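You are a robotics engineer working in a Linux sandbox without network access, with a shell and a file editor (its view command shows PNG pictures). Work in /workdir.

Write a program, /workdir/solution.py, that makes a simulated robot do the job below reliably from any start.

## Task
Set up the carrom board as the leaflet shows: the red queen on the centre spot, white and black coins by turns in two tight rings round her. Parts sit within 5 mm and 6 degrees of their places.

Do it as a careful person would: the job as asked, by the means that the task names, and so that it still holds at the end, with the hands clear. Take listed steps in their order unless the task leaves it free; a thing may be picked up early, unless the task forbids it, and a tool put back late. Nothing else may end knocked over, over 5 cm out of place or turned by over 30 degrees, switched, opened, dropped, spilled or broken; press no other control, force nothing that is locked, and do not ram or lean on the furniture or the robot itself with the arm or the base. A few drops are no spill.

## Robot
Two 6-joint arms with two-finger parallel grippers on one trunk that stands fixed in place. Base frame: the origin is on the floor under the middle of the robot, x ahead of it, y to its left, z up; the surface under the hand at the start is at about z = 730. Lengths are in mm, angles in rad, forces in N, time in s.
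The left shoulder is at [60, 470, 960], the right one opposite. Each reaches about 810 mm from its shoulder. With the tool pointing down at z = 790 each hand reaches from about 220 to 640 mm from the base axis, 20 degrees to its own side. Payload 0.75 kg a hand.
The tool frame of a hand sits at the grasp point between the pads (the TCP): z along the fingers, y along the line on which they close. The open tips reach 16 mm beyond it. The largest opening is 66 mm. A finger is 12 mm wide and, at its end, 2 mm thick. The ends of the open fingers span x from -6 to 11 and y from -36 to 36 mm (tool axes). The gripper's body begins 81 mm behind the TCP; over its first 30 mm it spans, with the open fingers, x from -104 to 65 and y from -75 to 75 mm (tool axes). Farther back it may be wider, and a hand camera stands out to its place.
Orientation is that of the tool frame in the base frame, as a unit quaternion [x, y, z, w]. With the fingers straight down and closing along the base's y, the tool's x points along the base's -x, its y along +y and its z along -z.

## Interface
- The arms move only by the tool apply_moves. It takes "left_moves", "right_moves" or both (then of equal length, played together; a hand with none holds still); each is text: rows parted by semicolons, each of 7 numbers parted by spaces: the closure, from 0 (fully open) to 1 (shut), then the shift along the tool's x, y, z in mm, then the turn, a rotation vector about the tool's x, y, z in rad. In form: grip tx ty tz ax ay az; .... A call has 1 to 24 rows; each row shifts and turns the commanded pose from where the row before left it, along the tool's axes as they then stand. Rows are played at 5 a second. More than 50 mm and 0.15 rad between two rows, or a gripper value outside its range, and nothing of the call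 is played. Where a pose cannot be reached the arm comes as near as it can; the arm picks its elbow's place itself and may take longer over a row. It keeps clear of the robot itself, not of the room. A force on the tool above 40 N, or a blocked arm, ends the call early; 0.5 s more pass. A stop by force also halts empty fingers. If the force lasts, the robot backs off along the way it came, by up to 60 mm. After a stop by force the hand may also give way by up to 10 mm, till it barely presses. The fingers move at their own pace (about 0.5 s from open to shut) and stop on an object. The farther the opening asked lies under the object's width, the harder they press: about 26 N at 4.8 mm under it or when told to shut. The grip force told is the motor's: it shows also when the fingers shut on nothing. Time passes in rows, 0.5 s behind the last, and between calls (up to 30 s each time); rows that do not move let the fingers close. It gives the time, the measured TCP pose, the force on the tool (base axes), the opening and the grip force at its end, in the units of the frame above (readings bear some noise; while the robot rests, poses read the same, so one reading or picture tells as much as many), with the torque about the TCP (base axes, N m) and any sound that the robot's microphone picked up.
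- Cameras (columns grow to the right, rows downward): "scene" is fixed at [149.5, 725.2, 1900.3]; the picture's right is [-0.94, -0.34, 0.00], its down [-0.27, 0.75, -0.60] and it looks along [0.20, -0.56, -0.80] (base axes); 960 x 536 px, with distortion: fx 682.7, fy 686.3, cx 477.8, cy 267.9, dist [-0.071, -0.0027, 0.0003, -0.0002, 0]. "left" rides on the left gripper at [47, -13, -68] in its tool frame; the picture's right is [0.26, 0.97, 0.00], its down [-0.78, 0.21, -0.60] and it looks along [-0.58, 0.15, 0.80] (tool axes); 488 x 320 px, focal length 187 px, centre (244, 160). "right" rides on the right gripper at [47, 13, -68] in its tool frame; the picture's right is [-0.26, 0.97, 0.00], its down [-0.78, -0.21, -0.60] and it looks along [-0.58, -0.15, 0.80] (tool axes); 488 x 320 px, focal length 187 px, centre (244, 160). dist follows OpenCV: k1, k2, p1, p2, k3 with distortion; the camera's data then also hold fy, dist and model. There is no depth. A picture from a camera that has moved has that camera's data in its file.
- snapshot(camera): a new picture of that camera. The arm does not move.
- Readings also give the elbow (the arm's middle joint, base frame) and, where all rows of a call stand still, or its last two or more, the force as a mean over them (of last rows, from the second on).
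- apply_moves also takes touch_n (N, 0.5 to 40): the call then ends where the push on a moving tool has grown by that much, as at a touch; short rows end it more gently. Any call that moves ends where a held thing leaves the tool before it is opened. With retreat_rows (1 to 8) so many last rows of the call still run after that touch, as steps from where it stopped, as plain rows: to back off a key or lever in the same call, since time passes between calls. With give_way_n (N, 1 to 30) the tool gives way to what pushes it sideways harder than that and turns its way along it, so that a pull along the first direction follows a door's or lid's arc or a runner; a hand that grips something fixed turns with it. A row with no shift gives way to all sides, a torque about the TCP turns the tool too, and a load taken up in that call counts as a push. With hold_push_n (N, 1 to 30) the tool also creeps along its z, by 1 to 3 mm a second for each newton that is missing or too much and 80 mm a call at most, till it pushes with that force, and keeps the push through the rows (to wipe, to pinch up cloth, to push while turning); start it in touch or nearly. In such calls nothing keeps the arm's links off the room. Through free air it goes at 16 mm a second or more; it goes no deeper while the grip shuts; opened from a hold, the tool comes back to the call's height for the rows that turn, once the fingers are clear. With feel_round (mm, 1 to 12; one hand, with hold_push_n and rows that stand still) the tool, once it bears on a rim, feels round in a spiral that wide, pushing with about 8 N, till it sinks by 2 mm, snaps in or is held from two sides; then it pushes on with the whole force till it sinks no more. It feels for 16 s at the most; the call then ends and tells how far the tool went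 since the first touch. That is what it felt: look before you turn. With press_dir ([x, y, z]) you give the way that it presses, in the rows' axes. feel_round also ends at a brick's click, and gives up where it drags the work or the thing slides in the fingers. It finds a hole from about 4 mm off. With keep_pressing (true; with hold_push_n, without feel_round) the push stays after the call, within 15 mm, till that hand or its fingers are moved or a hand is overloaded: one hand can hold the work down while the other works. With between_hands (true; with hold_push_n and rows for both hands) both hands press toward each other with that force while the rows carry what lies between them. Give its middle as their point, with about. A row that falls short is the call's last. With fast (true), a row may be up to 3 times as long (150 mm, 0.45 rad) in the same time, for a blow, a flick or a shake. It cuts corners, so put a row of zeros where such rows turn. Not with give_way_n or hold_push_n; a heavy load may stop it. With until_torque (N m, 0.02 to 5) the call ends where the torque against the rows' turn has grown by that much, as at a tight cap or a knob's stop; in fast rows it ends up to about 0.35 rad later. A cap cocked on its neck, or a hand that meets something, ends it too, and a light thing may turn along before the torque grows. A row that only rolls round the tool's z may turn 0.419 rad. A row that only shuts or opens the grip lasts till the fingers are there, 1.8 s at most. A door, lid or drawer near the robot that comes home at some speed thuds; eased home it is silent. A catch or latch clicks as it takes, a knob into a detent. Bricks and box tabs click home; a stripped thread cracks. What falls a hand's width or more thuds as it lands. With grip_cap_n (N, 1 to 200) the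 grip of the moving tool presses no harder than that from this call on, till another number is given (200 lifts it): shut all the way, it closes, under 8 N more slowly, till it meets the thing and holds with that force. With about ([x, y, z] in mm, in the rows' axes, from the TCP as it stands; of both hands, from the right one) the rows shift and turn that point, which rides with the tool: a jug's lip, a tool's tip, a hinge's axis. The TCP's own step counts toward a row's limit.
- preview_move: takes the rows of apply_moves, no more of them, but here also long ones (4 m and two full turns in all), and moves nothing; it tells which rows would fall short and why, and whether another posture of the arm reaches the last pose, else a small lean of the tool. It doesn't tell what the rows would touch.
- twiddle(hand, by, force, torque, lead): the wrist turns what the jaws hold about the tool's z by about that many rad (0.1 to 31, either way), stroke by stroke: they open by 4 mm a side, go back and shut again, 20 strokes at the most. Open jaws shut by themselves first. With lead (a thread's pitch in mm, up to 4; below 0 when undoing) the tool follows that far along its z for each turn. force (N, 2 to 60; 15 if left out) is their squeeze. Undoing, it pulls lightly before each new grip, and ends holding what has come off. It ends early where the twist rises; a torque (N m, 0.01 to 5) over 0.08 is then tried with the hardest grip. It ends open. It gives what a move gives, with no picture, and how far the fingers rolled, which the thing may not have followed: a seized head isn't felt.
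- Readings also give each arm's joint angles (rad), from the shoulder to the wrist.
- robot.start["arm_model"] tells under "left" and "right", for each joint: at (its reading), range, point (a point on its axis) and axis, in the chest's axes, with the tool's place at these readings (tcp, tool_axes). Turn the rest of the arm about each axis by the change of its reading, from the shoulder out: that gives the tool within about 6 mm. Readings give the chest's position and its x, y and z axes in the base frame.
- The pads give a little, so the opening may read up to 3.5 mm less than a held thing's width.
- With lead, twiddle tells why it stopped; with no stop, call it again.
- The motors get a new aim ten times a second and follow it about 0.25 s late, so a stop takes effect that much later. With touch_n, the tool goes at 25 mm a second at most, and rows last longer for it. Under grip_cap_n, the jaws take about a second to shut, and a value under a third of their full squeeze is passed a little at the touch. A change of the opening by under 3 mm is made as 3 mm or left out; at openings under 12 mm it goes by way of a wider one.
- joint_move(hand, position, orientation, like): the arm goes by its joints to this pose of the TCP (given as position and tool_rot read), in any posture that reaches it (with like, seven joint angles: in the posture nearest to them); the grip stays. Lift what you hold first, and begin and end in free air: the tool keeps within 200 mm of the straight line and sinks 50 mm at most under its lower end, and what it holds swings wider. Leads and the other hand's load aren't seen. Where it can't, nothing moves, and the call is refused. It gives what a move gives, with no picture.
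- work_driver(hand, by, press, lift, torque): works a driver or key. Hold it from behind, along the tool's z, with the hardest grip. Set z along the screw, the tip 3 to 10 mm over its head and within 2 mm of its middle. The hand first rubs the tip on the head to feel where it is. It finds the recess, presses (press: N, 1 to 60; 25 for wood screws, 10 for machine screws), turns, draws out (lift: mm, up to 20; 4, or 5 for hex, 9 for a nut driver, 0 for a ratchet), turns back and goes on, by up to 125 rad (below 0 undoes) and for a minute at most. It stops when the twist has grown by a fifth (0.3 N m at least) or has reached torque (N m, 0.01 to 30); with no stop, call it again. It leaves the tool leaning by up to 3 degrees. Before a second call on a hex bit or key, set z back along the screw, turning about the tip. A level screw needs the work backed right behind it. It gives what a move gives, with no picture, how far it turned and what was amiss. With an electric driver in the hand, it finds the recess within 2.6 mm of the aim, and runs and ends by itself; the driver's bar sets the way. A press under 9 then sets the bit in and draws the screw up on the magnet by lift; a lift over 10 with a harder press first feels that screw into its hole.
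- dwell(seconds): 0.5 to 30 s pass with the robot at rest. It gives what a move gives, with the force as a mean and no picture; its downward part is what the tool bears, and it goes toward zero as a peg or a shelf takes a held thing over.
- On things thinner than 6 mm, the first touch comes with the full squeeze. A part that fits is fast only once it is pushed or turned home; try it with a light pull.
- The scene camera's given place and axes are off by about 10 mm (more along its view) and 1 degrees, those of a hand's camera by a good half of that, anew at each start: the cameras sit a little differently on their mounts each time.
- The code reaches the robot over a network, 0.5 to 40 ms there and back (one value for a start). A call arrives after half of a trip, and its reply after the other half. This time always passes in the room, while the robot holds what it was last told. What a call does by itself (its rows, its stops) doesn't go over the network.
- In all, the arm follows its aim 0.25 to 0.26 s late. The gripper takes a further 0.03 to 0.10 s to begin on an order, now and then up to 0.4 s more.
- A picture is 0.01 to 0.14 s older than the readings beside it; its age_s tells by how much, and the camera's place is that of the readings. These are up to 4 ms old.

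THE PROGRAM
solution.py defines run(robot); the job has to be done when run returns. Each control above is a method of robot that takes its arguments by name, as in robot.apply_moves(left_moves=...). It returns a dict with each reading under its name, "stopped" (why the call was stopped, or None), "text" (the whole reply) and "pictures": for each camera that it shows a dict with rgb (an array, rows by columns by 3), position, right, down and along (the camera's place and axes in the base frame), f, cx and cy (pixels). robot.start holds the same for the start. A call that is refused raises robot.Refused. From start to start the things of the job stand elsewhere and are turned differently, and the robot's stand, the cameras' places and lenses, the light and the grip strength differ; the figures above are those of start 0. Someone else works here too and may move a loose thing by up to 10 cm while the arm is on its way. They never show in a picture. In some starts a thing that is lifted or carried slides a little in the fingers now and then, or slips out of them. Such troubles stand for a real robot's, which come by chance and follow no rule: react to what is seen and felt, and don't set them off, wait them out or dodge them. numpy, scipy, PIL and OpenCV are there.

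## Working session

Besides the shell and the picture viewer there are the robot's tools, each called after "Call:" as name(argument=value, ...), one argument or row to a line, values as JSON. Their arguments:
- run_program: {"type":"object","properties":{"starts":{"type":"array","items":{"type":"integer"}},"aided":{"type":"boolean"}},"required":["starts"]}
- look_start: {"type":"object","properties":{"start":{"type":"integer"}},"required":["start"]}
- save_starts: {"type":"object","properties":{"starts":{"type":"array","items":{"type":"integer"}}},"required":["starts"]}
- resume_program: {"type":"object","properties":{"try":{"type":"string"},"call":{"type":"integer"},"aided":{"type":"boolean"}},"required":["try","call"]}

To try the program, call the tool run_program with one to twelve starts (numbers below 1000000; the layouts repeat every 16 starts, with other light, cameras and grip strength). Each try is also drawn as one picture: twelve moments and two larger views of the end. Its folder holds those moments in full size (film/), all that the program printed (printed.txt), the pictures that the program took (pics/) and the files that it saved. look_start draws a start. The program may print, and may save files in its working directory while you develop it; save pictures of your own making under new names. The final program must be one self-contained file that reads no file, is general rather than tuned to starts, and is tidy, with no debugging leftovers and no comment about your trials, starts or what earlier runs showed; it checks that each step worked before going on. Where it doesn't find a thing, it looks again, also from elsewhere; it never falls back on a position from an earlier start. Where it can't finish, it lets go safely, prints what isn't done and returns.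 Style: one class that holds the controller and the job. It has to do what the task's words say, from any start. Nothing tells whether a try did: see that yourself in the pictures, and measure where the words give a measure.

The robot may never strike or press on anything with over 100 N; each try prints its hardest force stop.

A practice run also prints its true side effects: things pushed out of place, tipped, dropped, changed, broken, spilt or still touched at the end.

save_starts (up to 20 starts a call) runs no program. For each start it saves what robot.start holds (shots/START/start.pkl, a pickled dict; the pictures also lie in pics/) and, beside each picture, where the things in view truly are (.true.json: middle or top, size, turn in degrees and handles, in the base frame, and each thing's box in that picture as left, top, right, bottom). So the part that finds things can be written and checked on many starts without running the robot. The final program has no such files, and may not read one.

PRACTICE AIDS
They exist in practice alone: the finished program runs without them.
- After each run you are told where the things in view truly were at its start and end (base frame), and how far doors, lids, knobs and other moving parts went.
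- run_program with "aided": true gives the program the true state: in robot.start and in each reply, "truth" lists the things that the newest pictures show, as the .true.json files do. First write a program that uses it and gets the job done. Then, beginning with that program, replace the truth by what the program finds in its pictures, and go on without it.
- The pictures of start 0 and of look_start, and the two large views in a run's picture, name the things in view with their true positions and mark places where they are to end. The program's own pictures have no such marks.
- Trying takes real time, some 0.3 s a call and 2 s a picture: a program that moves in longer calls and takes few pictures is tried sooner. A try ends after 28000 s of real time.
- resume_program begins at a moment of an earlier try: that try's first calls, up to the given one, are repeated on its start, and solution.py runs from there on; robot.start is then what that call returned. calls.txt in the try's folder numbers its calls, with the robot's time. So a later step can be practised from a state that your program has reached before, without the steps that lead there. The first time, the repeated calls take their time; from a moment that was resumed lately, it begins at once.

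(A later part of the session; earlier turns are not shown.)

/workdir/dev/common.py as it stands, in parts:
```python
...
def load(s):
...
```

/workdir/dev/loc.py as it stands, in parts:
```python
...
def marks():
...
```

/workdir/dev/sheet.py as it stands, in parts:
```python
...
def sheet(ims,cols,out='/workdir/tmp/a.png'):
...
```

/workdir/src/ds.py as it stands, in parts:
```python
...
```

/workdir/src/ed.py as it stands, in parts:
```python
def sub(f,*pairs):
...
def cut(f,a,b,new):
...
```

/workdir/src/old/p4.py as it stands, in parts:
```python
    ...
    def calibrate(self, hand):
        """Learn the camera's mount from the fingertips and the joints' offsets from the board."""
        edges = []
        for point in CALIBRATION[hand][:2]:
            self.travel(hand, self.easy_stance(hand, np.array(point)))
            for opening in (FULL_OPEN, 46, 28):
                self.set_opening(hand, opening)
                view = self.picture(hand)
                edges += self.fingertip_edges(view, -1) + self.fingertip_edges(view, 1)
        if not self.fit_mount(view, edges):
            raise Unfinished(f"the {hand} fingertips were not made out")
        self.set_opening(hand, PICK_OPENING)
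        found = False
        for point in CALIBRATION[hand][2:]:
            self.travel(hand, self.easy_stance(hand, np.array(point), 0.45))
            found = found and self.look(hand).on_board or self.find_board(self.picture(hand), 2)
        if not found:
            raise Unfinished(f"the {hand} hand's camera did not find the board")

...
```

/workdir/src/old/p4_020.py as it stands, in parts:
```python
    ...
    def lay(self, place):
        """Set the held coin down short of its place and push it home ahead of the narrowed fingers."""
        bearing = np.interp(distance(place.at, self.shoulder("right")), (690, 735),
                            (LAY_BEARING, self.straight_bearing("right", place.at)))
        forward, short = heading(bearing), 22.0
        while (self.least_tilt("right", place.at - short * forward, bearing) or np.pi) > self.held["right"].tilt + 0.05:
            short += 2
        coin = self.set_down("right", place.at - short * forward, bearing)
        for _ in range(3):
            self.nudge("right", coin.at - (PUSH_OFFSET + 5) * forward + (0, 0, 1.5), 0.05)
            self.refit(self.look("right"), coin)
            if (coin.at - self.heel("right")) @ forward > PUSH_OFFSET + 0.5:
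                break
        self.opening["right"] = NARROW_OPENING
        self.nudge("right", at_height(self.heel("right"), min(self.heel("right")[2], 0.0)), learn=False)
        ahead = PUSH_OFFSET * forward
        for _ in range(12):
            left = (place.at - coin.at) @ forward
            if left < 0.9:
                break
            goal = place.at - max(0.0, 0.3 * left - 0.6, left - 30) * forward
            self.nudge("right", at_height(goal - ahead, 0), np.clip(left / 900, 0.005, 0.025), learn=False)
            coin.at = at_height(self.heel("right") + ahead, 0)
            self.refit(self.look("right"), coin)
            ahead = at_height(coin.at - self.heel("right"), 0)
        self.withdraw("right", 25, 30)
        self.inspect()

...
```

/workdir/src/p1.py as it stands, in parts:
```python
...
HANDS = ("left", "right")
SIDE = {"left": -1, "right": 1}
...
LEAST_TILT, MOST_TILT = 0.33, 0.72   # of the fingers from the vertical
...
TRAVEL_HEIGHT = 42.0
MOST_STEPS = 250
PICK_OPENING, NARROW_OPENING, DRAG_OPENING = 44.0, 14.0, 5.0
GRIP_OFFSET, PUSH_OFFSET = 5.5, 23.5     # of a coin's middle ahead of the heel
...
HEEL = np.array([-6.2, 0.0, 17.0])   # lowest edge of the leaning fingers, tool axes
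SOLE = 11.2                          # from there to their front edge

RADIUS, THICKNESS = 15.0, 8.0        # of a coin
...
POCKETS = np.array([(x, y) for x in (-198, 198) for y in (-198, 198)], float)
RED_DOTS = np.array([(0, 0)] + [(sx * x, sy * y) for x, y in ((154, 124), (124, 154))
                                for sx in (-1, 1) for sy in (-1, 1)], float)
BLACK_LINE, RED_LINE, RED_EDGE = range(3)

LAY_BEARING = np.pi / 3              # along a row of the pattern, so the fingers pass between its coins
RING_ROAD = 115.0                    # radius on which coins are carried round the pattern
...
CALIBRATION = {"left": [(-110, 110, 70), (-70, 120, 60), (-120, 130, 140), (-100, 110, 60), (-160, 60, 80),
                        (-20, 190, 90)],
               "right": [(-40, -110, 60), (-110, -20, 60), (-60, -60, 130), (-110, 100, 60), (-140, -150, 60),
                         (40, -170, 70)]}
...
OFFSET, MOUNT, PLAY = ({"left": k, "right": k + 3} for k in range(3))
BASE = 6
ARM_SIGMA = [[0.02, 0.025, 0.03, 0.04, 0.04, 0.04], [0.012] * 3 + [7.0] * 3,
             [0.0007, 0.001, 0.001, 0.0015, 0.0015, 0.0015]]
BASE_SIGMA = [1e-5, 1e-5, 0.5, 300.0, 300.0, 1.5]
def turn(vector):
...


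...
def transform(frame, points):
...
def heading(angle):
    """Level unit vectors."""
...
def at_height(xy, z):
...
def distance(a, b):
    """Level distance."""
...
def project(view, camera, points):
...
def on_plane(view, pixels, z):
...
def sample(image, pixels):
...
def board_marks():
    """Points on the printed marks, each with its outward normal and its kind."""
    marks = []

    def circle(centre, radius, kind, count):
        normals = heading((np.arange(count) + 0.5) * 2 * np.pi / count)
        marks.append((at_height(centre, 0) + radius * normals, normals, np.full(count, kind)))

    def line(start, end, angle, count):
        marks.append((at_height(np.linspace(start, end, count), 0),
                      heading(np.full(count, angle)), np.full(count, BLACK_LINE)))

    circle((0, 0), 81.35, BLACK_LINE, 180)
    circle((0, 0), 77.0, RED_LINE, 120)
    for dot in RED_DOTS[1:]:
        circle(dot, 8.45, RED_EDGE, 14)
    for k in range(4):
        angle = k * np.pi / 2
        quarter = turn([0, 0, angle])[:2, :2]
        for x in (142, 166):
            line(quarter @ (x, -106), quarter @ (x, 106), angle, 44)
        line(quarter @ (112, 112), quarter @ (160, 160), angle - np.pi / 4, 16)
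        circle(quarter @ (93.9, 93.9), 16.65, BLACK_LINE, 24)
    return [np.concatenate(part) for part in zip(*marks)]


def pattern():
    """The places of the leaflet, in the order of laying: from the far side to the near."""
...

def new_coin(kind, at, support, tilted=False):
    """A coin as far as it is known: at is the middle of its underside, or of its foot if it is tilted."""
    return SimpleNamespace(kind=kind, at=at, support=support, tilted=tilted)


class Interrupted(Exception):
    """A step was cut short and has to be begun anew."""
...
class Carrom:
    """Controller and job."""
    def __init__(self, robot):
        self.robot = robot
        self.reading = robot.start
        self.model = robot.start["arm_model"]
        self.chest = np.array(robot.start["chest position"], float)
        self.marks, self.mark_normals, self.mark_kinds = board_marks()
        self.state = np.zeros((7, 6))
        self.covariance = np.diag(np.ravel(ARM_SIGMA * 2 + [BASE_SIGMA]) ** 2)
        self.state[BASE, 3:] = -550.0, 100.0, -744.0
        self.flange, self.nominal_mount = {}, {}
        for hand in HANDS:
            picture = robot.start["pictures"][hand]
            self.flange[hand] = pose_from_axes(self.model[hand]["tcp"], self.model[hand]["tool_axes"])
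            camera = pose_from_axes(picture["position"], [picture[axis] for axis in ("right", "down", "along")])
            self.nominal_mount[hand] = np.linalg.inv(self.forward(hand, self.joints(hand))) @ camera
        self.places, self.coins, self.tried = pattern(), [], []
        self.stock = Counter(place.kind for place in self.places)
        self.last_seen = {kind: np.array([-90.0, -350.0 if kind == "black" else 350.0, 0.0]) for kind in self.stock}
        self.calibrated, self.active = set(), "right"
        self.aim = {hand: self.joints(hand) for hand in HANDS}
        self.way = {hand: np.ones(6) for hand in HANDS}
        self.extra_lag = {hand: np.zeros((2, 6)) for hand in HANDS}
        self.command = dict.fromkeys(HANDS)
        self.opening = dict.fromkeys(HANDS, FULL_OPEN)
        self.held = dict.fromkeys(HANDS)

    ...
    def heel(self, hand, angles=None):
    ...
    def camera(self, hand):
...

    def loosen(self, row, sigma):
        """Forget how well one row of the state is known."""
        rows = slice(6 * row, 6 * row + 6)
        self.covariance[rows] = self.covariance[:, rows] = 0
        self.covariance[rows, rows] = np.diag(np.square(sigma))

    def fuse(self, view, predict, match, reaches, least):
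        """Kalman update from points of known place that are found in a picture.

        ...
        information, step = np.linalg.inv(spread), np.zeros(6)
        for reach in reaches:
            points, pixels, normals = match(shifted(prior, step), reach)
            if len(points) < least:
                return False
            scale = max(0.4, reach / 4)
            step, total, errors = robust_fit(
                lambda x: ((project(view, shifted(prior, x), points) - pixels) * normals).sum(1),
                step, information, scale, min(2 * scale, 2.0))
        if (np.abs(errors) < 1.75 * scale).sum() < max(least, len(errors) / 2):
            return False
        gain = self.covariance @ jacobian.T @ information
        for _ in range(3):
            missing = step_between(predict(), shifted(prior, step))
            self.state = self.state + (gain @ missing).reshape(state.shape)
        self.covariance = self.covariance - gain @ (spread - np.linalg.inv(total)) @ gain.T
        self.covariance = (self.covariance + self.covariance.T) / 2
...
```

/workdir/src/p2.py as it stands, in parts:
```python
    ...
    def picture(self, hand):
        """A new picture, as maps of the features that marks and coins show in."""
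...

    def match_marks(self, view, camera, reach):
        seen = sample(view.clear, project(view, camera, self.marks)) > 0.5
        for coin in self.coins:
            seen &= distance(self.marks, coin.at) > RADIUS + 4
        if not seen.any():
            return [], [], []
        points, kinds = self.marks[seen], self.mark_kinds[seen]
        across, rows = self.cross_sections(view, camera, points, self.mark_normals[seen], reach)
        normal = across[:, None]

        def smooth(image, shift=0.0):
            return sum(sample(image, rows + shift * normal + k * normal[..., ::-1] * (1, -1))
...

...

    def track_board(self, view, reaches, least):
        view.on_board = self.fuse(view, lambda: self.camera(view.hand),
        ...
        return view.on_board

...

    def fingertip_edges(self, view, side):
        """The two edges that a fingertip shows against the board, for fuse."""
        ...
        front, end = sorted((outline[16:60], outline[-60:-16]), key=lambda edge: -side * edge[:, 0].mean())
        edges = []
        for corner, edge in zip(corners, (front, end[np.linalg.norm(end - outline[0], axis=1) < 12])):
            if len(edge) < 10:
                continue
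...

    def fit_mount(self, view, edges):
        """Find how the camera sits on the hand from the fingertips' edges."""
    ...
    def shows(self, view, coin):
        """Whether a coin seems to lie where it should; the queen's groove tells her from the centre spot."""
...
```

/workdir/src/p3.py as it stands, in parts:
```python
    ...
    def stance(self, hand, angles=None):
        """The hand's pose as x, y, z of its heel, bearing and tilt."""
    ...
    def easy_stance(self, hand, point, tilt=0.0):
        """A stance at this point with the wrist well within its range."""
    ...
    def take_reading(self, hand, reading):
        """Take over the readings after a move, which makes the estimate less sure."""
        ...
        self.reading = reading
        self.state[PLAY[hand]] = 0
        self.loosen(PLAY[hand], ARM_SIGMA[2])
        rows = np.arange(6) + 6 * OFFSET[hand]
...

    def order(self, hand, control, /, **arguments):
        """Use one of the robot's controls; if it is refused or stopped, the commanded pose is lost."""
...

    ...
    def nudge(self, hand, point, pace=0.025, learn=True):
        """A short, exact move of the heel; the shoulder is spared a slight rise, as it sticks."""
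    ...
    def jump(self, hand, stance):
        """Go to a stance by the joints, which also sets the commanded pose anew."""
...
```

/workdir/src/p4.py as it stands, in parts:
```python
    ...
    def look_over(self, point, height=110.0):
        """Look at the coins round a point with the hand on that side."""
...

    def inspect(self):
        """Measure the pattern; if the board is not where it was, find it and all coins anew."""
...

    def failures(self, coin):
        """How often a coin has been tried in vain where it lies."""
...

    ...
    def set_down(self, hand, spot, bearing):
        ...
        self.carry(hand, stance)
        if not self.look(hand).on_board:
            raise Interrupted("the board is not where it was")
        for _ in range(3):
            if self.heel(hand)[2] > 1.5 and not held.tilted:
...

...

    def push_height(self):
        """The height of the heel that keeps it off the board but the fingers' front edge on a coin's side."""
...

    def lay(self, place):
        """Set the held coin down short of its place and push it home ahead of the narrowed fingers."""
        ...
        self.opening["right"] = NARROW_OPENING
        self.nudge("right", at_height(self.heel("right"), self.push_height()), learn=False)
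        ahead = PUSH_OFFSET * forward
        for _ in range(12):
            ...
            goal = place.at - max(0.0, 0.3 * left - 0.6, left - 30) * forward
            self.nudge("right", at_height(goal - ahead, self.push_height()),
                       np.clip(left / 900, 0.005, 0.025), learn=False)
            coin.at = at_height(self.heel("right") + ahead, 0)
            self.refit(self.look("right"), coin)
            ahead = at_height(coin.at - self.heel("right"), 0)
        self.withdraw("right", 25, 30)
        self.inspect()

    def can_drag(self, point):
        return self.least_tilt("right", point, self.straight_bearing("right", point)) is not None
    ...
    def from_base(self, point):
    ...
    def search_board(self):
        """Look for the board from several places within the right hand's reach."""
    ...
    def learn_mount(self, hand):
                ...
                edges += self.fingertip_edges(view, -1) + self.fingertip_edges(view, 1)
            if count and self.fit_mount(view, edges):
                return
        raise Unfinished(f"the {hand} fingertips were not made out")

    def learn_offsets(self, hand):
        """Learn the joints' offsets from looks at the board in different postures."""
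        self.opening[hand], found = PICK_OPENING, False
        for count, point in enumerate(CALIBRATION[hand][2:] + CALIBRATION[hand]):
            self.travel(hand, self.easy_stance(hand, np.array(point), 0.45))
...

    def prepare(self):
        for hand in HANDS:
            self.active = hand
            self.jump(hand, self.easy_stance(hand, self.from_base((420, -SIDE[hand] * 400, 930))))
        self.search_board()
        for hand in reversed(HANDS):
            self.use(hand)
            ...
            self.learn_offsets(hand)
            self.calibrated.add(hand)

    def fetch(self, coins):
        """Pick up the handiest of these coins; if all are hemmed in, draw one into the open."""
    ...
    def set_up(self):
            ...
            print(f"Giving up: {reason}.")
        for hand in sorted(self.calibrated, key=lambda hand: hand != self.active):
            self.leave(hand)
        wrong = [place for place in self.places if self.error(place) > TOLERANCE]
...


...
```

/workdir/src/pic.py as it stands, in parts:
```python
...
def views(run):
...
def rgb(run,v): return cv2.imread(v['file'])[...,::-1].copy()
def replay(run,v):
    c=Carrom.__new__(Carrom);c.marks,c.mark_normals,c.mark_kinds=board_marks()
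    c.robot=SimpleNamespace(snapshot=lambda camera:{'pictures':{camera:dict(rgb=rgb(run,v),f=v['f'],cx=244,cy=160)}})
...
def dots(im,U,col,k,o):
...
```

```bash
cd /workdir/src && cat > t23.py <<'EOF'
import pickle,glob,numpy as np
for f in glob.glob('/workdir/tmp/t22_*.pkl'):
  for run,R in pickle.load(open(f,'rb')).items():
    if run[-2:] in('22','24','t2'): continue
    low=[r for r in R if r[5]/r[3]<0.74]
    print(run,len(R),len(low),' '.join('%d%s:%.2f/%d'%(r[0],r[1][:2],r[5]/r[3],r[3]) for r in low[:16]))
EOF
python3 t23.py
```

```text
020_start11 215 0 
020_start12 225 0 
020_start13 235 5 932la:0.68/125 934la:0.71/118 976la:0.51/113 978la:0.57/127 980la:0.62/131
021_start9 249 4 52se:0.62/65 216re:0.44/268 544in:0.73/339 589se:0.72/247
021_start14 216 5 137re:0.70/421 141la:0.61/161 146la:0.71/202 192as:0.56/88 558in:0.73/547
021_start15 223 14 4:0.63/585 125re:0.57/547 127in:0.64/465 129la:0.58/171 166la:0.69/189 219in:0.64/627 233se:0.66/600 241se:0.70/406 386in:0.64/600 401se:0.70/553 415se:0.68/417 540in:0.61/559 550se:0.71/550 566se:0.69/413
018_start6 182 11 4:0.58/470 20:0.70/502 26:0.71/298 117la:0.53/118 128in:0.74/534 134dr:0.73/171 285in:0.72/535 327in:0.74/511 369in:0.74/519 437in:0.74/515 485in:0.73/509
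018_start8 167 1 4:0.72/561
018_start0 169 0 
018_start1 171 0 
018_start3 165 0 
018_start4 219 7 226se:0.72/337 235se:0.74/152 254se:0.70/446 258se:0.73/249 824pi:0.55/95 826pi:0.61/82 828pi:0.68/73
020_start5 210 1 526la:0.64/75
020_start7 224 1 228se:0.72/82
020_start10 209 0 
```

```bash
cd /workdir/src && cat > t24.py <<'EOF'
exec(open('ds.py').read())
ims=[]
for a in sys.argv[1:]:
    run,n=a.split(':');v=views(run)[int(n)];c,view=replay(run,v)
    seen = sample(view.clear, project(view, view.camera, c.marks)) > 0.5
    for coin in c.coins: seen &= distance(c.marks, coin.at) > RADIUS + 4
    P,U,N=c.match_marks(view,view.camera,2)
    e=((project(view,view.camera,P)-U)*N).sum(1)
    im=rgb(run,v)
    dots(im,project(view,view.camera,c.marks[seen]),(0,0,255),1,0);dots(im,project(view,view.camera,P),(255,0,255),1,0);dots(im,project(view,view.camera,P[np.abs(e)<0.875]),(0,255,0),1,0)
    cv2.putText(im,a[4:],(5,312),0,0.6,(0,255,255),2);ims.append(im)
sheet(ims,3)
EOF
python3 t24.py 018_start6:4 018_start6:285 020_start13:976 021_start15:540 021_start15:129 021_start9:216
```

```text
(no output)
```

View /workdir/tmp/a.png

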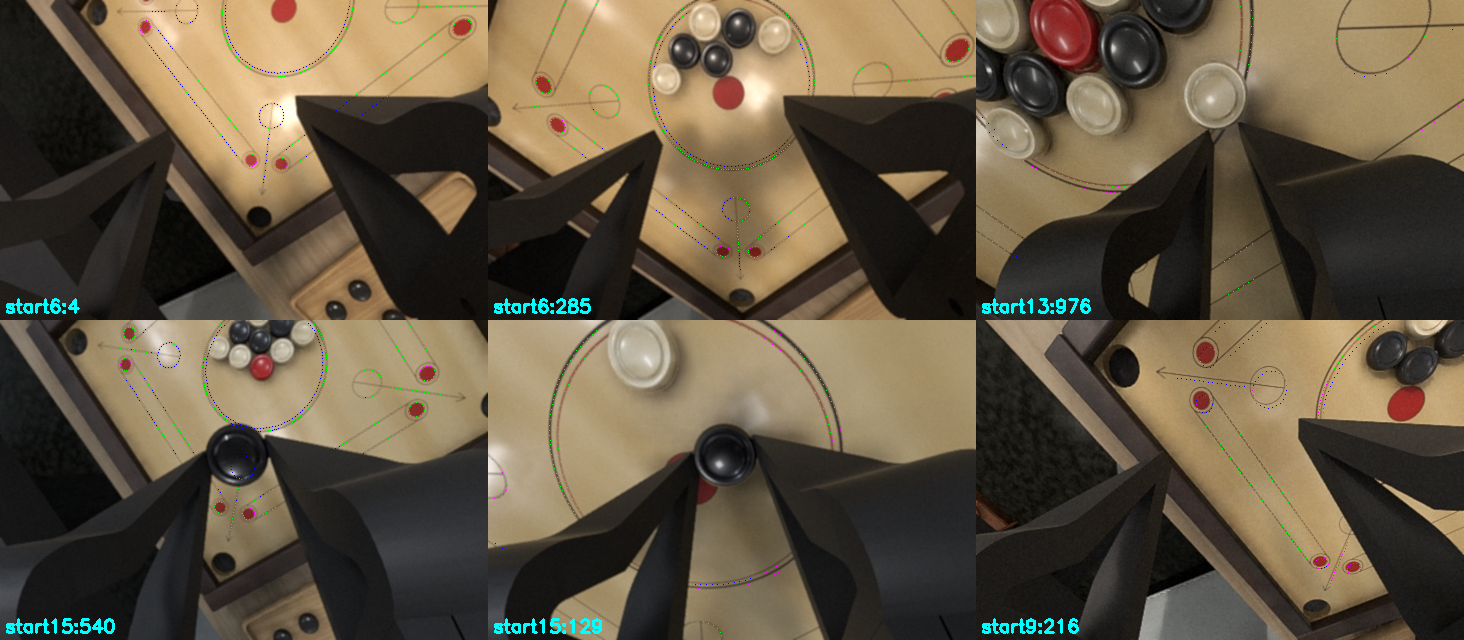

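```bash
cd /workdir/src && cat > t22.py <<'EOF'
exec(open('ds.py').read())
out={}
for run in sys.argv[1:]:
    V=views(run);R=[]
    for n,v in V.items():
        if not v['on']: continue
        c,view=replay(run,v)
        seen = sample(view.clear, project(view, view.camera, c.marks)) > 0.5
        for coin in c.coins: seen &= distance(c.marks, coin.at) > RADIUS + 4
        bold=lambda P:(np.abs(distance(P,(0,0))-81.35)<0.01)|(np.abs(distance(P[:,None],RED_DOTS[1:]).min(1)-8.45)<0.01)
        P,U,N=c.match_marks(view,view.camera,2)
        e=((project(view,view.camera,P)-U)*N).sum(1);ok=np.abs(e)<0.875
        R.append((n,v['phase'],v['hand'],seen.sum(),len(P),ok.sum(),bold(c.marks[seen]).sum(),bold(P[ok]).sum() if ok.any() else 0))
    out[run]=R
pickle.dump(out,open('/workdir/tmp/t22_%s.pkl'%sys.argv[1],'wb'))
EOF
(python3 t22.py 018_start{6,8,0,1,3,4} 020_start{5,7,10} & python3 t22.py 020_start{11,12,13} 021_start{9,22,24,14,15,2}; wait)
cat > t23.py <<'EOF'
import pickle,glob,numpy as np
for f in glob.glob('/workdir/tmp/t22_*.pkl'):
  for run,R in pickle.load(open(f,'rb')).items():
    low=[r for r in R if (r[7]+4)/(r[6]+4)<0.8 or r[5]/r[4]<0.85 or run[-2:]=='24' and r[0]<140]
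    print(run,len(R),len(low),' '.join('%d%s:%.2f/%d,%.2f'%(r[0],r[1][:2],r[7]/max(r[6],1),r[6],r[5]/r[4]) for r in low[:14]))
EOF
python3 t23.py
```

```text
020_start11 215 9 432pi:0.64/33,0.90 557pi:0.71/34,0.91 692pi:0.75/28,0.87 694pi:0.64/28,0.80 818pi:0.76/34,0.92 863la:0.74/86,0.96 934as:0.57/14,1.00 944pi:0.76/25,0.95 946pi:0.56/16,0.91
020_start12 225 11 340pi:0.61/28,0.79 426pi:0.71/28,0.93 466pi:0.62/29,0.91 506pi:0.65/26,0.92 546pi:0.68/25,0.93 592pi:0.59/29,0.89 782pi:0.69/29,0.92 846pi:0.67/30,0.91 892pi:0.63/30,0.90 896la:0.70/60,0.98 991pi:0.61/23,0.92
020_start13 235 13 932la:0.56/54,0.77 934la:0.65/43,0.82 948pi:0.00/3,0.95 952as:0.57/14,1.00 964pi:0.70/20,0.95 966pi:0.73/22,0.94 970la:0.73/56,0.98 976la:0.28/39,0.60 978la:0.70/47,0.70 980la:0.65/51,0.74 1106dr:0.67/15,0.89 1123as:0.79/14,0.84 1134pi:0.75/28,0.94
021_start9 249 5 52se:0.29/28,0.85 216re:0.31/88,0.64 245pi:0.76/34,0.94 882la:0.78/65,0.96 921pi:0.70/33,0.92
021_start22 321 60 140re:0.77/195,0.83 142in:0.84/196,0.82 148re:0.84/204,0.85 150in:0.85/196,0.82 152la:0.40/94,0.51 156la:1.00/76,0.73 159la:0.97/78,0.82 161la:0.99/91,0.84 185la:0.93/86,0.82 223pi:0.76/46,0.91 261re:0.03/135,0.76 263in:0.03/224,0.67 270re:0.02/106,0.81 272in:0.02/201,0.72
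021_start24 314 116 4:0.45/215,0.79 20:0.33/204,0.54 22:0.13/62,0.70 31:0.41/103,0.66 48:1.00/124,1.00 50:1.00/74,1.00 52:1.00/74,1.00 54:1.00/74,1.00 61se:1.00/28,1.00 75as:1.00/14,1.00 79as:1.00/19,1.00 82pi:0.14/49,0.58 90la:0.11/116,0.47 94la:0.54/112,0.67
021_start14 216 8 137re:0.76/173,0.84 139in:0.80/167,0.82 141la:0.74/65,0.62 146la:0.98/61,0.72 171la:1.00/76,0.84 192as:0.64/14,0.63 199pi:0.80/45,0.80 746la:0.71/62,0.96
021_start15 223 6 125re:0.70/223,0.79 127in:0.69/178,0.79 129la:0.60/90,0.63 162la:0.96/75,0.81 166la:1.00/62,0.77 806la:0.68/56,0.98
021_start2 360 291 209la:0.59/110,0.67 213la:0.99/84,0.84 234as:0.57/14,0.79 246pi:0.67/27,0.92 279as:0.50/14,0.83 292pi:0.76/25,0.94 327in:0.02/172,0.56 337in:0.04/170,0.62 347in:0.03/173,0.53 357in:0.03/169,0.63 367in:0.03/173,0.56 377in:0.02/170,0.60 387in:0.03/172,0.60 396in:0.03/164,0.62
018_start6 182 11 117la:0.57/61,0.56 123la:0.84/82,0.85 130dr:0.91/80,0.84 132dr:0.87/71,0.82 134dr:0.90/67,0.78 136dr:0.95/63,0.82 138dr:0.97/61,0.81 140dr:0.97/59,0.85 207as:0.71/14,0.86 578la:0.74/62,0.96 618la:0.71/59,0.99
018_start8 167 1 575la:0.69/61,0.98
018_start0 169 21 75pi:0.69/26,0.93 190pi:0.73/30,0.94 192pi:0.69/26,0.93 194pi:0.61/31,0.90 233pi:0.76/33,0.94 235pi:0.63/30,0.91 274pi:0.74/31,0.94 276pi:0.67/27,0.92 278pi:0.66/29,0.91 316pi:0.75/36,0.94 318pi:0.64/33,0.90 356pi:0.63/30,0.90 494pi:0.76/34,0.94 496pi:0.63/30,0.90
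018_start1 171 13 81pi:0.71/28,0.94 203pi:0.67/27,0.93 242pi:0.71/28,0.94 287pi:0.65/26,0.92 327pi:0.65/23,0.93 329pi:0.65/23,0.93 373pi:0.74/27,0.95 375pi:0.75/24,0.95 514pi:0.65/23,0.93 554pi:0.67/24,0.93 595pi:0.67/24,0.93 599la:0.69/59,0.95 683pi:0.73/26,0.94
018_start3 165 18 79pi:0.76/33,0.94 81pi:0.59/27,0.91 195pi:0.71/35,0.93 197pi:0.59/29,0.90 237pi:0.55/29,0.89 273pi:0.74/31,0.94 275pi:0.67/30,0.92 313pi:0.61/31,0.90 357pi:0.62/26,0.91 501pi:0.76/33,0.94 503pi:0.59/27,0.90 544pi:0.61/28,0.90 580pi:0.75/32,0.94 582pi:0.59/29,0.90
018_start4 219 9 235se:0.60/42,0.87 280se:0.77/43,0.92 355la:0.69/42,0.91 357la:0.69/45,0.95 359la:0.69/45,0.95 719la:0.74/70,0.98 824pi:0.04/28,0.91 826pi:0.00/17,0.94 828pi:0.00/14,0.94
020_start5 210 29 285pi:0.71/28,0.85 287pi:0.68/28,0.83 302pi:0.56/18,0.92 371pi:0.56/9,0.95 373pi:0.38/8,0.93 435pi:0.74/23,0.95 437pi:0.47/17,0.90 475pi:0.47/17,0.90 513pi:0.50/16,0.91 515pi:0.62/16,0.93 526la:0.65/43,0.65 552pi:0.58/19,0.93 554pi:0.53/17,0.91 596pi:0.68/19,0.94
020_start7 224 5 228se:0.61/18,1.00 279pi:0.61/28,0.79 829la:0.78/81,0.98 943pi:0.14/7,0.91 947as:0.64/14,1.00
020_start10 209 19 276pi:0.68/37,0.91 384pi:0.74/42,0.93 386pi:0.67/36,0.91 422pi:0.74/42,0.93 424pi:0.68/37,0.91 463pi:0.69/36,0.92 524pi:0.69/39,0.90 563pi:0.76/42,0.94 565pi:0.68/37,0.91 711pi:0.68/37,0.91 729dr:0.63/19,0.88 770as:0.50/14,1.00 780pi:0.74/42,0.91 782pi:0.66/35,0.89
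```

```bash
cd /workdir/src && cat > t22.py <<'EOF'
exec(open('ds.py').read())
out={}
for run in sys.argv[1:]:
    V=views(run);R=[]
    for n,v in V.items():
        if not v['on']: continue
        c,view=replay(run,v)
        seen = sample(view.clear, project(view, view.camera, c.marks)) > 0.5
        for coin in c.coins: seen &= distance(c.marks, coin.at) > RADIUS + 4
        bold=lambda P:(np.abs(distance(P,(0,0))-81.35)<0.01)|(np.abs(distance(P[:,None],RED_DOTS[1:]).min(1)-8.45)<0.01)|(np.linalg.norm(P-view.camera[:3,3],axis=1)<190)
        P,U,N=c.match_marks(view,view.camera,2)
        e=((project(view,view.camera,P)-U)*N).sum(1);ok=np.abs(e)<0.875
        R.append((n,v['phase'],v['hand'],seen.sum(),len(P),ok.sum(),bold(c.marks[seen]).sum(),bold(P[ok]).sum() if ok.any() else 0))
    out[run]=R
pickle.dump(out,open('/workdir/tmp/t22_%s.pkl'%sys.argv[1],'wb'))
EOF
(python3 t22.py 018_start{6,8,0,1,3,4} 020_start{5,7,10} & python3 t22.py 020_start{11,12,13} 021_start{9,22,24,14,15,2}; wait)
cat > t23.py <<'EOF'
import pickle,glob,numpy as np
for f in glob.glob('/workdir/tmp/t22_*.pkl'):
  for run,R in pickle.load(open(f,'rb')).items():
    low=[r for r in R if r[7]<0.78*r[6] or r[7]<12]
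    print(run,len(R),len(low),' '.join('%d%s:%.2f/%d'%(r[0],r[1][:2],r[7]/max(r[6],1),r[6]) for r in low[:12]))
EOF
python3 t23.py
```

```text
020_start11 215 1 230se:0.00/0
020_start12 225 0 
020_start13 235 5 932la:0.68/125 934la:0.71/118 976la:0.48/98 978la:0.61/113 980la:0.60/119
021_start9 249 5 52se:0.29/28 216re:0.31/88 232as:0.75/100 423se:0.00/0 578se:0.00/0
021_start22 321 51 140re:0.77/195 152la:0.43/194 261re:0.03/135 263in:0.03/224 270re:0.02/106 272in:0.02/201 279re:0.02/103 281in:0.02/196 288re:0.02/102 290in:0.02/199 297re:0.01/103 299in:0.02/200
021_start24 314 82 4:0.45/215 20:0.33/204 22:0.16/167 31:0.43/168 82pi:0.33/155 90la:0.14/217 94la:0.46/220 97la:0.52/192 99la:0.43/194 102re:0.61/215 106in:0.40/240 108in:0.32/219
021_start14 216 5 137re:0.76/173 141la:0.62/143 192as:0.56/88 199pi:0.78/152 802la:0.78/138
021_start15 223 4 125re:0.70/223 127in:0.69/178 129la:0.59/165 806la:0.76/148
021_start2 360 288 209la:0.49/211 234as:0.74/81 279as:0.76/82 327in:0.02/172 337in:0.04/170 347in:0.03/173 357in:0.03/169 367in:0.03/173 377in:0.02/170 387in:0.03/172 396in:0.03/205 466in:0.03/179
018_start6 182 5 117la:0.53/117 121la:0.76/145 123la:0.78/145 132dr:0.74/152 134dr:0.72/151
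018_start8 167 0 
018_start0 169 0 
018_start1 171 0 
018_start3 165 0 
018_start4 219 5 235se:0.60/42 280se:0.77/43 824pi:0.62/84 826pi:0.62/81 828pi:0.68/73
020_start5 210 3 236se:0.00/0 526la:0.64/75 897la:0.76/127
020_start7 224 1 228se:0.61/18
020_start10 209 0 
```

```bash
cd /workdir/src && cat > e.py <<'EOF'
from ed import *
sub('p1.py',
('SOLE = 11.2                          # from there to their front edge\n',''),
('''    """Points on the printed marks, each with its outward normal and its kind."""
    marks = []

    def circle(centre, radius, kind, count):
        normals = heading((np.arange(count) + 0.5) * 2 * np.pi / count)
        marks.append((at_height(centre, 0) + radius * normals, normals, np.full(count, kind)))

    def line(start, end, angle, count):
        marks.append((at_height(np.linspace(start, end, count), 0),
                      heading(np.full(count, angle)), np.full(count, BLACK_LINE)))

    circle((0, 0), 81.35, BLACK_LINE, 180)
''','''    """Points on the printed marks, each with its outward normal, its kind and from how far it surely shows."""
    marks = []

    def circle(centre, radius, kind, count, sight=THIN_LINE_SIGHT):
        normals = heading((np.arange(count) + 0.5) * 2 * np.pi / count)
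        marks.append((at_height(centre, 0) + radius * normals, normals, np.full(count, kind), np.full(count, sight)))

    def line(start, end, angle, count):
        marks.append((at_height(np.linspace(start, end, count), 0), heading(np.full(count, angle)),
                      np.full(count, BLACK_LINE), np.full(count, THIN_LINE_SIGHT)))

    circle((0, 0), 81.35, BLACK_LINE, 180, np.inf)
'''),
('circle(dot, 8.45, RED_EDGE, 14)','circle(dot, 8.45, RED_EDGE, 14, np.inf)'),
('BLACK_LINE, RED_LINE, RED_EDGE = range(3)\n','BLACK_LINE, RED_LINE, RED_EDGE = range(3)\nTHIN_LINE_SIGHT = 190.0\n'),
('MOST_STEPS = 250\n','MOST_STEPS, MOST_RECALIBRATIONS = 250, 6\n'),
('''        self.marks, self.mark_normals, self.mark_kinds = board_marks()
        self.state = np.zeros((7, 6))
        self.covariance = np.diag(np.ravel(ARM_SIGMA * 2 + [BASE_SIGMA]) ** 2)
        self.state[BASE, 3:] = -550.0, 100.0, -744.0
        self.flange, self.nominal_mount = {}, {}
''','''        self.marks, self.mark_normals, self.mark_kinds, self.mark_sights = board_marks()
        self.state, self.covariance = first_estimate()
        self.flange, self.nominal_mount, self.fingertips = {}, {}, {}
'''),
('''        self.calibrated, self.active = set(), "right"
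''','''        self.calibrated, self.recalibrations_left, self.active = set(), MOST_RECALIBRATIONS, "right"
'''),
('''def new_coin(''','''def first_estimate():
    """The state and its covariance before anything is seen: exact arms and the board ahead of the robot."""
    state = np.zeros((7, 6))
    state[BASE, 3:] = -550.0, 100.0, -744.0
    return state, np.diag(np.ravel(ARM_SIGMA * 2 + [BASE_SIGMA]) ** 2)


def new_coin('''),
('''    def loosen(self, row, sigma):
        """Forget how well one row of the state is known."""
        rows = slice(6 * row, 6 * row + 6)
        self.covariance[rows] = self.covariance[:, rows] = 0
        self.covariance[rows, rows] = np.diag(np.square(sigma))

    def fuse(self, view, predict, match, reaches, least):
''','''    def loosen(self, row, sigma):
        """Allow for a change in one row of the state."""
        spread = np.zeros(self.state.shape)
        spread[row] = sigma
        self.covariance = self.covariance + np.diag(spread.ravel() ** 2)

    def fuse(self, view, predict, match, reaches, least, noise=2.0):
'''),
('min(2 * scale, 2.0))','min(2 * scale, noise))'),
)
cut('p3.py','        self.state[PLAY[hand]] = 0\n','    def order(','''        rows = slice(6 * PLAY[hand], 6 * PLAY[hand] + 6)
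        self.state[PLAY[hand]] = self.covariance[rows] = self.covariance[:, rows] = 0
        self.loosen(PLAY[hand], ARM_SIGMA[2])
        self.loosen(OFFSET[hand], 0.0015 * moved)

''')
cut('p2.py','    def match_marks(','        if not seen.any():','''    def marks_in_view(self, view, camera):
        seen = sample(view.clear, project(view, camera, self.marks)) > 0.5
        for coin in self.coins:
            seen &= distance(self.marks, coin.at) > RADIUS + 4
        return seen

    def match_marks(self, view, camera, seen, reach):
        """Find these marks within reach of where they should be: their points, pixels and normals."""
''')
sub('p2.py',('            return [], [], []\n','            return np.zeros((0, 3)), np.zeros((0, 2)), np.zeros((0, 2))\n'))
cut('p2.py','    def track_board(','    def fingertip_edges(','''    def agreement(self, view):
        """The share of the marks that must show in a picture and do so where the state has them."""
        camera = self.camera(view.hand)
        due = self.marks_in_view(view, camera) & (np.linalg.norm(self.marks - camera[:3, 3], axis=1) < self.mark_sights)
        if due.sum() < 12:
            return 0.0
        points, pixels, across = self.match_marks(view, camera, due, 2)
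        return (np.abs(((project(view, camera, points) - pixels) * across).sum(1)) < 0.9).sum() / due.sum()

    def track_board(self, view, before, reaches, least, agreement):
        """Correct the state by the marks; if the picture does not bear the result out, go back to before."""
        def match(camera, reach):
            return self.match_marks(view, camera, self.marks_in_view(view, camera), reach)

        view.on_board = (self.fuse(view, lambda: self.camera(view.hand), match, reaches, least)
                         and self.agreement(view) > agreement)
        if not view.on_board:
            self.state, self.covariance = before
        view.camera = self.camera(view.hand)
        return view.on_board

    def look(self, hand):
        """A new picture, with the hand's pose corrected by the marks that it shows."""
        view, before = self.picture(hand), (self.state, self.covariance)
        if not self.track_board(view, before, (5, 3, 2), 40, 0.8):
            self.loosen(OFFSET[hand], 0.003)
            self.loosen(BASE, (0, 0, 0.005, 3, 3, 0))    # the board may have slid a little
            self.track_board(view, before, (14, 9, 6, 4, 2, 2), 60, 0.65)
        return view

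    def find_board(self, view, least):
        """Find the board anywhere in a picture: roughly by at least so many red dots, then by all marks."""
        _, _, boxes, pixels = cv2.connectedComponentsWithStats(np.uint8(view.redness * view.clear > 0.3))
        pixels = pixels[1:][boxes[1:, cv2.CC_STAT_AREA] >= 10]
        blobs = on_plane(view, pixels, 0.0)
        best, rough_gaps = 0.0, None
        for yaw in np.linspace(-0.6, 0.6, 25):
            dots = RED_DOTS @ turn([0, 0, yaw]).T
            for shift in (blobs[:, None] - dots).reshape(-1, 3):
                gaps = distance(blobs[:, None], dots + shift)
                score = np.exp(-0.5 * (gaps.min(0) / 12) ** 2).sum() - distance(shift, (0, 0)) / 400 - abs(yaw)
                if score > best:
                    best, rough_gaps = score, gaps

        def match(camera, reach):
            gaps = rough_gaps if reach > 100 else distance(pixels[:, None], project(view, camera, RED_DOTS))
            near = gaps.min(1) < 22
            return (np.repeat(RED_DOTS[gaps.argmin(1)[near]], 2, 0), np.repeat(pixels[near], 2, 0),
                    np.tile(np.eye(2), (near.sum(), 1)))

        before = self.state, self.covariance
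        if not best or not self.fuse(view, lambda: self.camera(view.hand), match, (400, 60, 16, 8), 2 * least, 1.0):
            return False
        self.covariance = before[1]
        return self.track_board(view, before, (10, 6, 4, 2, 2), 90, 0.7)

''')
sub('p1.py',('''RED_DOTS = np.array([(0, 0)] + [(sx * x, sy * y) for x, y in ((154, 124), (124, 154))
                                for sx in (-1, 1) for sy in (-1, 1)], float)''','''RED_DOTS = np.array([(0, 0, 0)] + [(sx * x, sy * y, 0) for x, y in ((154, 124), (124, 154))
                                   for sx in (-1, 1) for sy in (-1, 1)], float)'''))
sub('p2.py',('''        self.covariance = before[1]
        return self.track''','''        return self.track'''))
cut('p4.py','    def inspect(','    def failures(','''    def check_calibration(self, view):
        """Have the hands calibrated anew if a picture of the board does not show it where it should be."""
        if not view.on_board and self.recalibrations_left:
            self.recalibrations_left -= 1
            self.calibrated = set()
            raise Interrupted("the board is not where it was")

    def inspect(self):
        """Measure the pattern."""
        self.check_calibration(self.look_over(np.zeros(3), 90.0))

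''')
cut('p4.py','    def push_height(','    def lay(','')
sub('p4.py',
('''        if not self.look(hand).on_board:
            raise Interrupted("the board is not where it was")
''','''        self.check_calibration(self.look(hand))
'''),
('''        self.nudge("right", at_height(self.heel("right"), self.push_height()), learn=False)
''','''        self.nudge("right", at_height(self.heel("right"), min(self.heel("right")[2], 0.0)), learn=False)
'''),
('''            self.nudge("right", at_height(goal - ahead, self.push_height()),
                       np.clip(left / 900, 0.005, 0.025), learn=False)
''','''            self.nudge("right", at_height(goal - ahead, 0), np.clip(left / 900, 0.005, 0.025), learn=False)
'''),
('''            ahead = at_height(coin.at - self.heel("right"), 0)
''','''            ahead = at_height(coin.at - self.heel("right"), 0)
            # Fingers that have ridden up on the coin push it on as they come down.
            on_the_board = np.interp(self.stance("right")[4], (LEAST_TILT, MOST_TILT), (24.5, 19.5))
            ahead += max(0.0, on_the_board - ahead @ forward) * forward
'''),
('''        edges = []
        for count, point in enumerate(CALIBRATION[hand]):
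''','''        if hand in self.fingertips and self.fit_mount(*self.fingertips[hand]):
            return
        edges = []
        for count, point in enumerate(CALIBRATION[hand]):
'''),
('''            if count and self.fit_mount(view, edges):
''','''            if count and self.fit_mount(view, edges):
                self.fingertips[hand] = view, edges
'''),
('''        self.opening[hand], found = PICK_OPENING, False
''','''        found = False
        if not self.held[hand]:
            self.opening[hand] = PICK_OPENING
'''),
('''        for hand in HANDS:
            self.active = hand
            self.jump(hand, self.easy_stance(hand, self.from_base((420, -SIDE[hand] * 400, 930))))
        self.search_board()
''','''        """Find the board and calibrate the hands, taking nothing for known."""
        for hand in HANDS:
            self.active = hand
            move = self.jump if self.command[hand] is None else self.travel
            move(hand, self.easy_stance(hand, self.from_base((420, -SIDE[hand] * 400, 930))))
        self.state, self.covariance = first_estimate()
        self.coins, self.tried, self.calibrated = [], [], set()
        self.search_board()
'''),
('''            self.calibrated.add(hand)
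''','''            self.calibrated.add(hand)
        self.inspect()
'''),
('''        for hand in sorted(self.calibrated, key=lambda hand: hand != self.active):
''','''        self.recalibrations_left = 0
        for hand in sorted(HANDS, key=lambda hand: hand != self.active):
'''),
)
sub('pic.py',('c.marks,c.mark_normals,c.mark_kinds=','c.marks,c.mark_normals,c.mark_kinds,c.mark_sights='))
EOF
python3 e.py; ./mk.sh final; cat > t25.py <<'EOF'
exec(open('ds.py').read())
import time
for run in sys.argv[1:]:
    V=views(run);st=int(run.split('start')[1])
    start=pickle.load(open(f'/workdir/shots/{st%16}/start.pkl','rb'))
    R=SimpleNamespace(start=start);c=Carrom(R);c.reading=dict(start)
    L=open(f'/workdir/runs/{run}/log.txt').read().split('\n')
    shove=min([int(l.split()[0]) for l in L if 'SHOVE' in l]+[400])
    edges={'left':[],'right':[]};found={};log=[];second=[];lost=[];D=[]
    T=c.track_board
    def tb(view,before,reaches,*a):
        ok=T(view,before,reaches,*a)
        if ok and reaches[0]==14: second.append(n)
        return ok
    c.track_board=tb
    for n,v in V.items():
        if n>=shove: break
        h=v['hand'];r=dict(c.reading);r[h+'_joint angles']=np.insert(v['q'],2,0);r[h+'_grip_width']=v['width'];c.take_reading(h,r)
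        R.snapshot=lambda camera:{'pictures':{camera:dict(rgb=rgb(run,v),f=v['f'],cx=244,cy=160)}}
        c.coins=[SimpleNamespace(kind=k,at=a) for k,a in v['coins']]
        if not log:
            view=c.picture(h);log.append('F%d:%.2f'%(c.find_board(view,3),c.agreement(view)))
        elif edges[h] is not None and v['phase']=='' and (h=='right' or abs(v['width']-44)>1.2 or len(edges[h])) and not found.get(h+'m'):
            view=c.picture(h);edges[h].append(c.fingertip_edges(view,-1)+c.fingertip_edges(view,1))
            if len(edges[h])==6: found[h+'m']=True;log.append('M%d'%c.fit_mount(view,sum(edges[h],[])))
        elif v['phase']=='':
            ok=found.get(h) and (view:=c.look(h)).on_board;tag='L'
            if not ok: view=c.picture(h);ok=c.find_board(view,2);tag='F'
            found[h]=ok;log.append('%s%d:%.2f'%(tag,ok,c.agreement(view)))
        else:
            view=c.look(h)
            if v['on'] and not view.on_board: lost.append('%d%s'%(n,v['phase'][:2]))
            if view.on_board: D.append(np.linalg.norm(c.heel(h)-transform(v['tool'],HEEL)))
    print(run,*log,'| second',second,'lost',lost,'diff',np.percentile(D,[50,100]),flush=True)
EOF
(python3 t25.py 018_start{6,8,0,1,3,4} 020_start{5,7,10} > ../tmp/o1 & python3 t25.py 020_start{11,12,13} 021_start{9,22,24,14,15,2} >../tmp/o2; wait); cat ../tmp/o1 ../tmp/o2
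```

```text
built
018_start6 F1:0.93 M1 F1:0.95 L1:1.00 L1:1.00 L1:0.98 M1 F1:1.00 L1:1.00 L1:1.00 L1:0.99 | second [88] lost [] diff [0.77 4.  ]
018_start8 F1:0.87 M1 F1:1.00 L1:1.00 L1:1.00 L1:1.00 M1 F1:1.00 L1:1.00 L1:1.00 L1:1.00 | second [] lost [] diff [0.4  0.61]
018_start0 F1:1.00 M1 F1:1.00 L1:1.00 L1:1.00 L1:1.00 M1 F1:1.00 L1:1.00 L1:1.00 L1:1.00 | second [] lost [] diff [0.04 0.15]
018_start1 F1:1.00 M1 F1:1.00 L1:1.00 L1:1.00 L1:1.00 M1 F1:0.96 L1:1.00 L1:1.00 L1:1.00 | second [] lost [] diff [0.05 0.13]
018_start3 F1:1.00 M1 F1:1.00 L1:1.00 L1:1.00 L1:1.00 M1 F1:0.87 L1:0.99 L1:1.00 L1:1.00 | second [] lost [] diff [0.06 0.24]
018_start4 F1:1.00 M1 F1:1.00 L1:1.00 L1:1.00 L1:1.00 M1 F1:1.00 L1:1.00 L1:0.99 L1:0.97 | second [116, 235, 280] lost [] diff [0.06 1.58]
020_start5 F1:1.00 M1 F1:1.00 L1:1.00 L1:1.00 L1:1.00 M1 F1:1.00 L1:1.00 L1:1.00 L1:1.00 | second [] lost ['236se'] diff [0.05 0.34]
020_start7 F1:1.00 M1 F1:1.00 L1:1.00 L1:1.00 L1:1.00 M1 F1:1.00 L1:1.00 L1:1.00 L1:1.00 | second [] lost ['228se', '279pi'] diff [0.1  0.13]
020_start10 F1:1.00 M1 F1:1.00 L1:1.00 L1:1.00 L1:1.00 M1 F1:1.00 L1:0.99 L1:1.00 L1:1.00 | second [] lost [] diff [0.04 0.14]
020_start11 F1:0.98 M1 F1:1.00 L1:1.00 L1:1.00 L1:1.00 M1 F1:1.00 L1:1.00 L1:1.00 L1:1.00 | second [] lost ['230se'] diff [0.08 0.16]
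020_start12 F1:1.00 M1 F1:1.00 L1:1.00 L1:1.00 L1:1.00 M1 F1:0.94 L1:1.00 L1:1.00 L1:1.00 | second [] lost ['83pi', '340pi'] diff [0.06 0.42]
020_start13 F1:1.00 M1 F1:0.99 L1:1.00 L1:1.00 L1:1.00 M1 F1:1.00 L1:1.00 L1:1.00 L1:1.00 | second [] lost [] diff [0.05 0.2 ]
021_start9 F1:0.73 M1 F1:0.96 F0:0.02 F0:0.02 F0:0.06 M1 F1:1.00 L1:1.00 L1:1.00 L1:1.00 | second [47, 49, 70, 85, 93, 99, 102, 124] lost ['52se', '54se', '58se', '77pi', '79pi', '81pi', '136re'] diff [0.41 0.98]
021_start22 F1:1.00 M1 F1:1.00 L1:1.00 L1:1.00 L1:1.00 M1 F1:0.93 L1:1.00 L1:1.00 L1:1.00 | second [] lost [] diff [1.1  1.96]
021_start24 F1:0.99 M1 F1:1.00 L1:0.98 L1:1.00 L1:1.00 L1:1.00 L1:0.96 L1:0.95 M1 F1:0.98 L1:1.00 L1:1.00 L1:0.99 | second [135] lost ['61se'] diff [ 1.58 18.99]
021_start14 F1:0.98 M1 F1:0.97 L1:1.00 L1:1.00 L1:1.00 M1 F1:1.00 L1:1.00 L1:1.00 L1:1.00 | second [22, 24, 26] lost [] diff [0.17 0.2 ]
021_start15 F1:0.93 M1 F1:0.94 L1:0.99 L1:1.00 L1:1.00 M1 F1:1.00 L1:1.00 L1:1.00 L1:1.00 | second [] lost [] diff [0.09 0.42]
021_start2 F1:0.99 M1 F1:1.00 L1:1.00 L1:1.00 L1:1.00 M1 F1:1.00 L1:1.00 L1:1.00 L1:1.00 | second [] lost [] diff [0.07 0.14]
```

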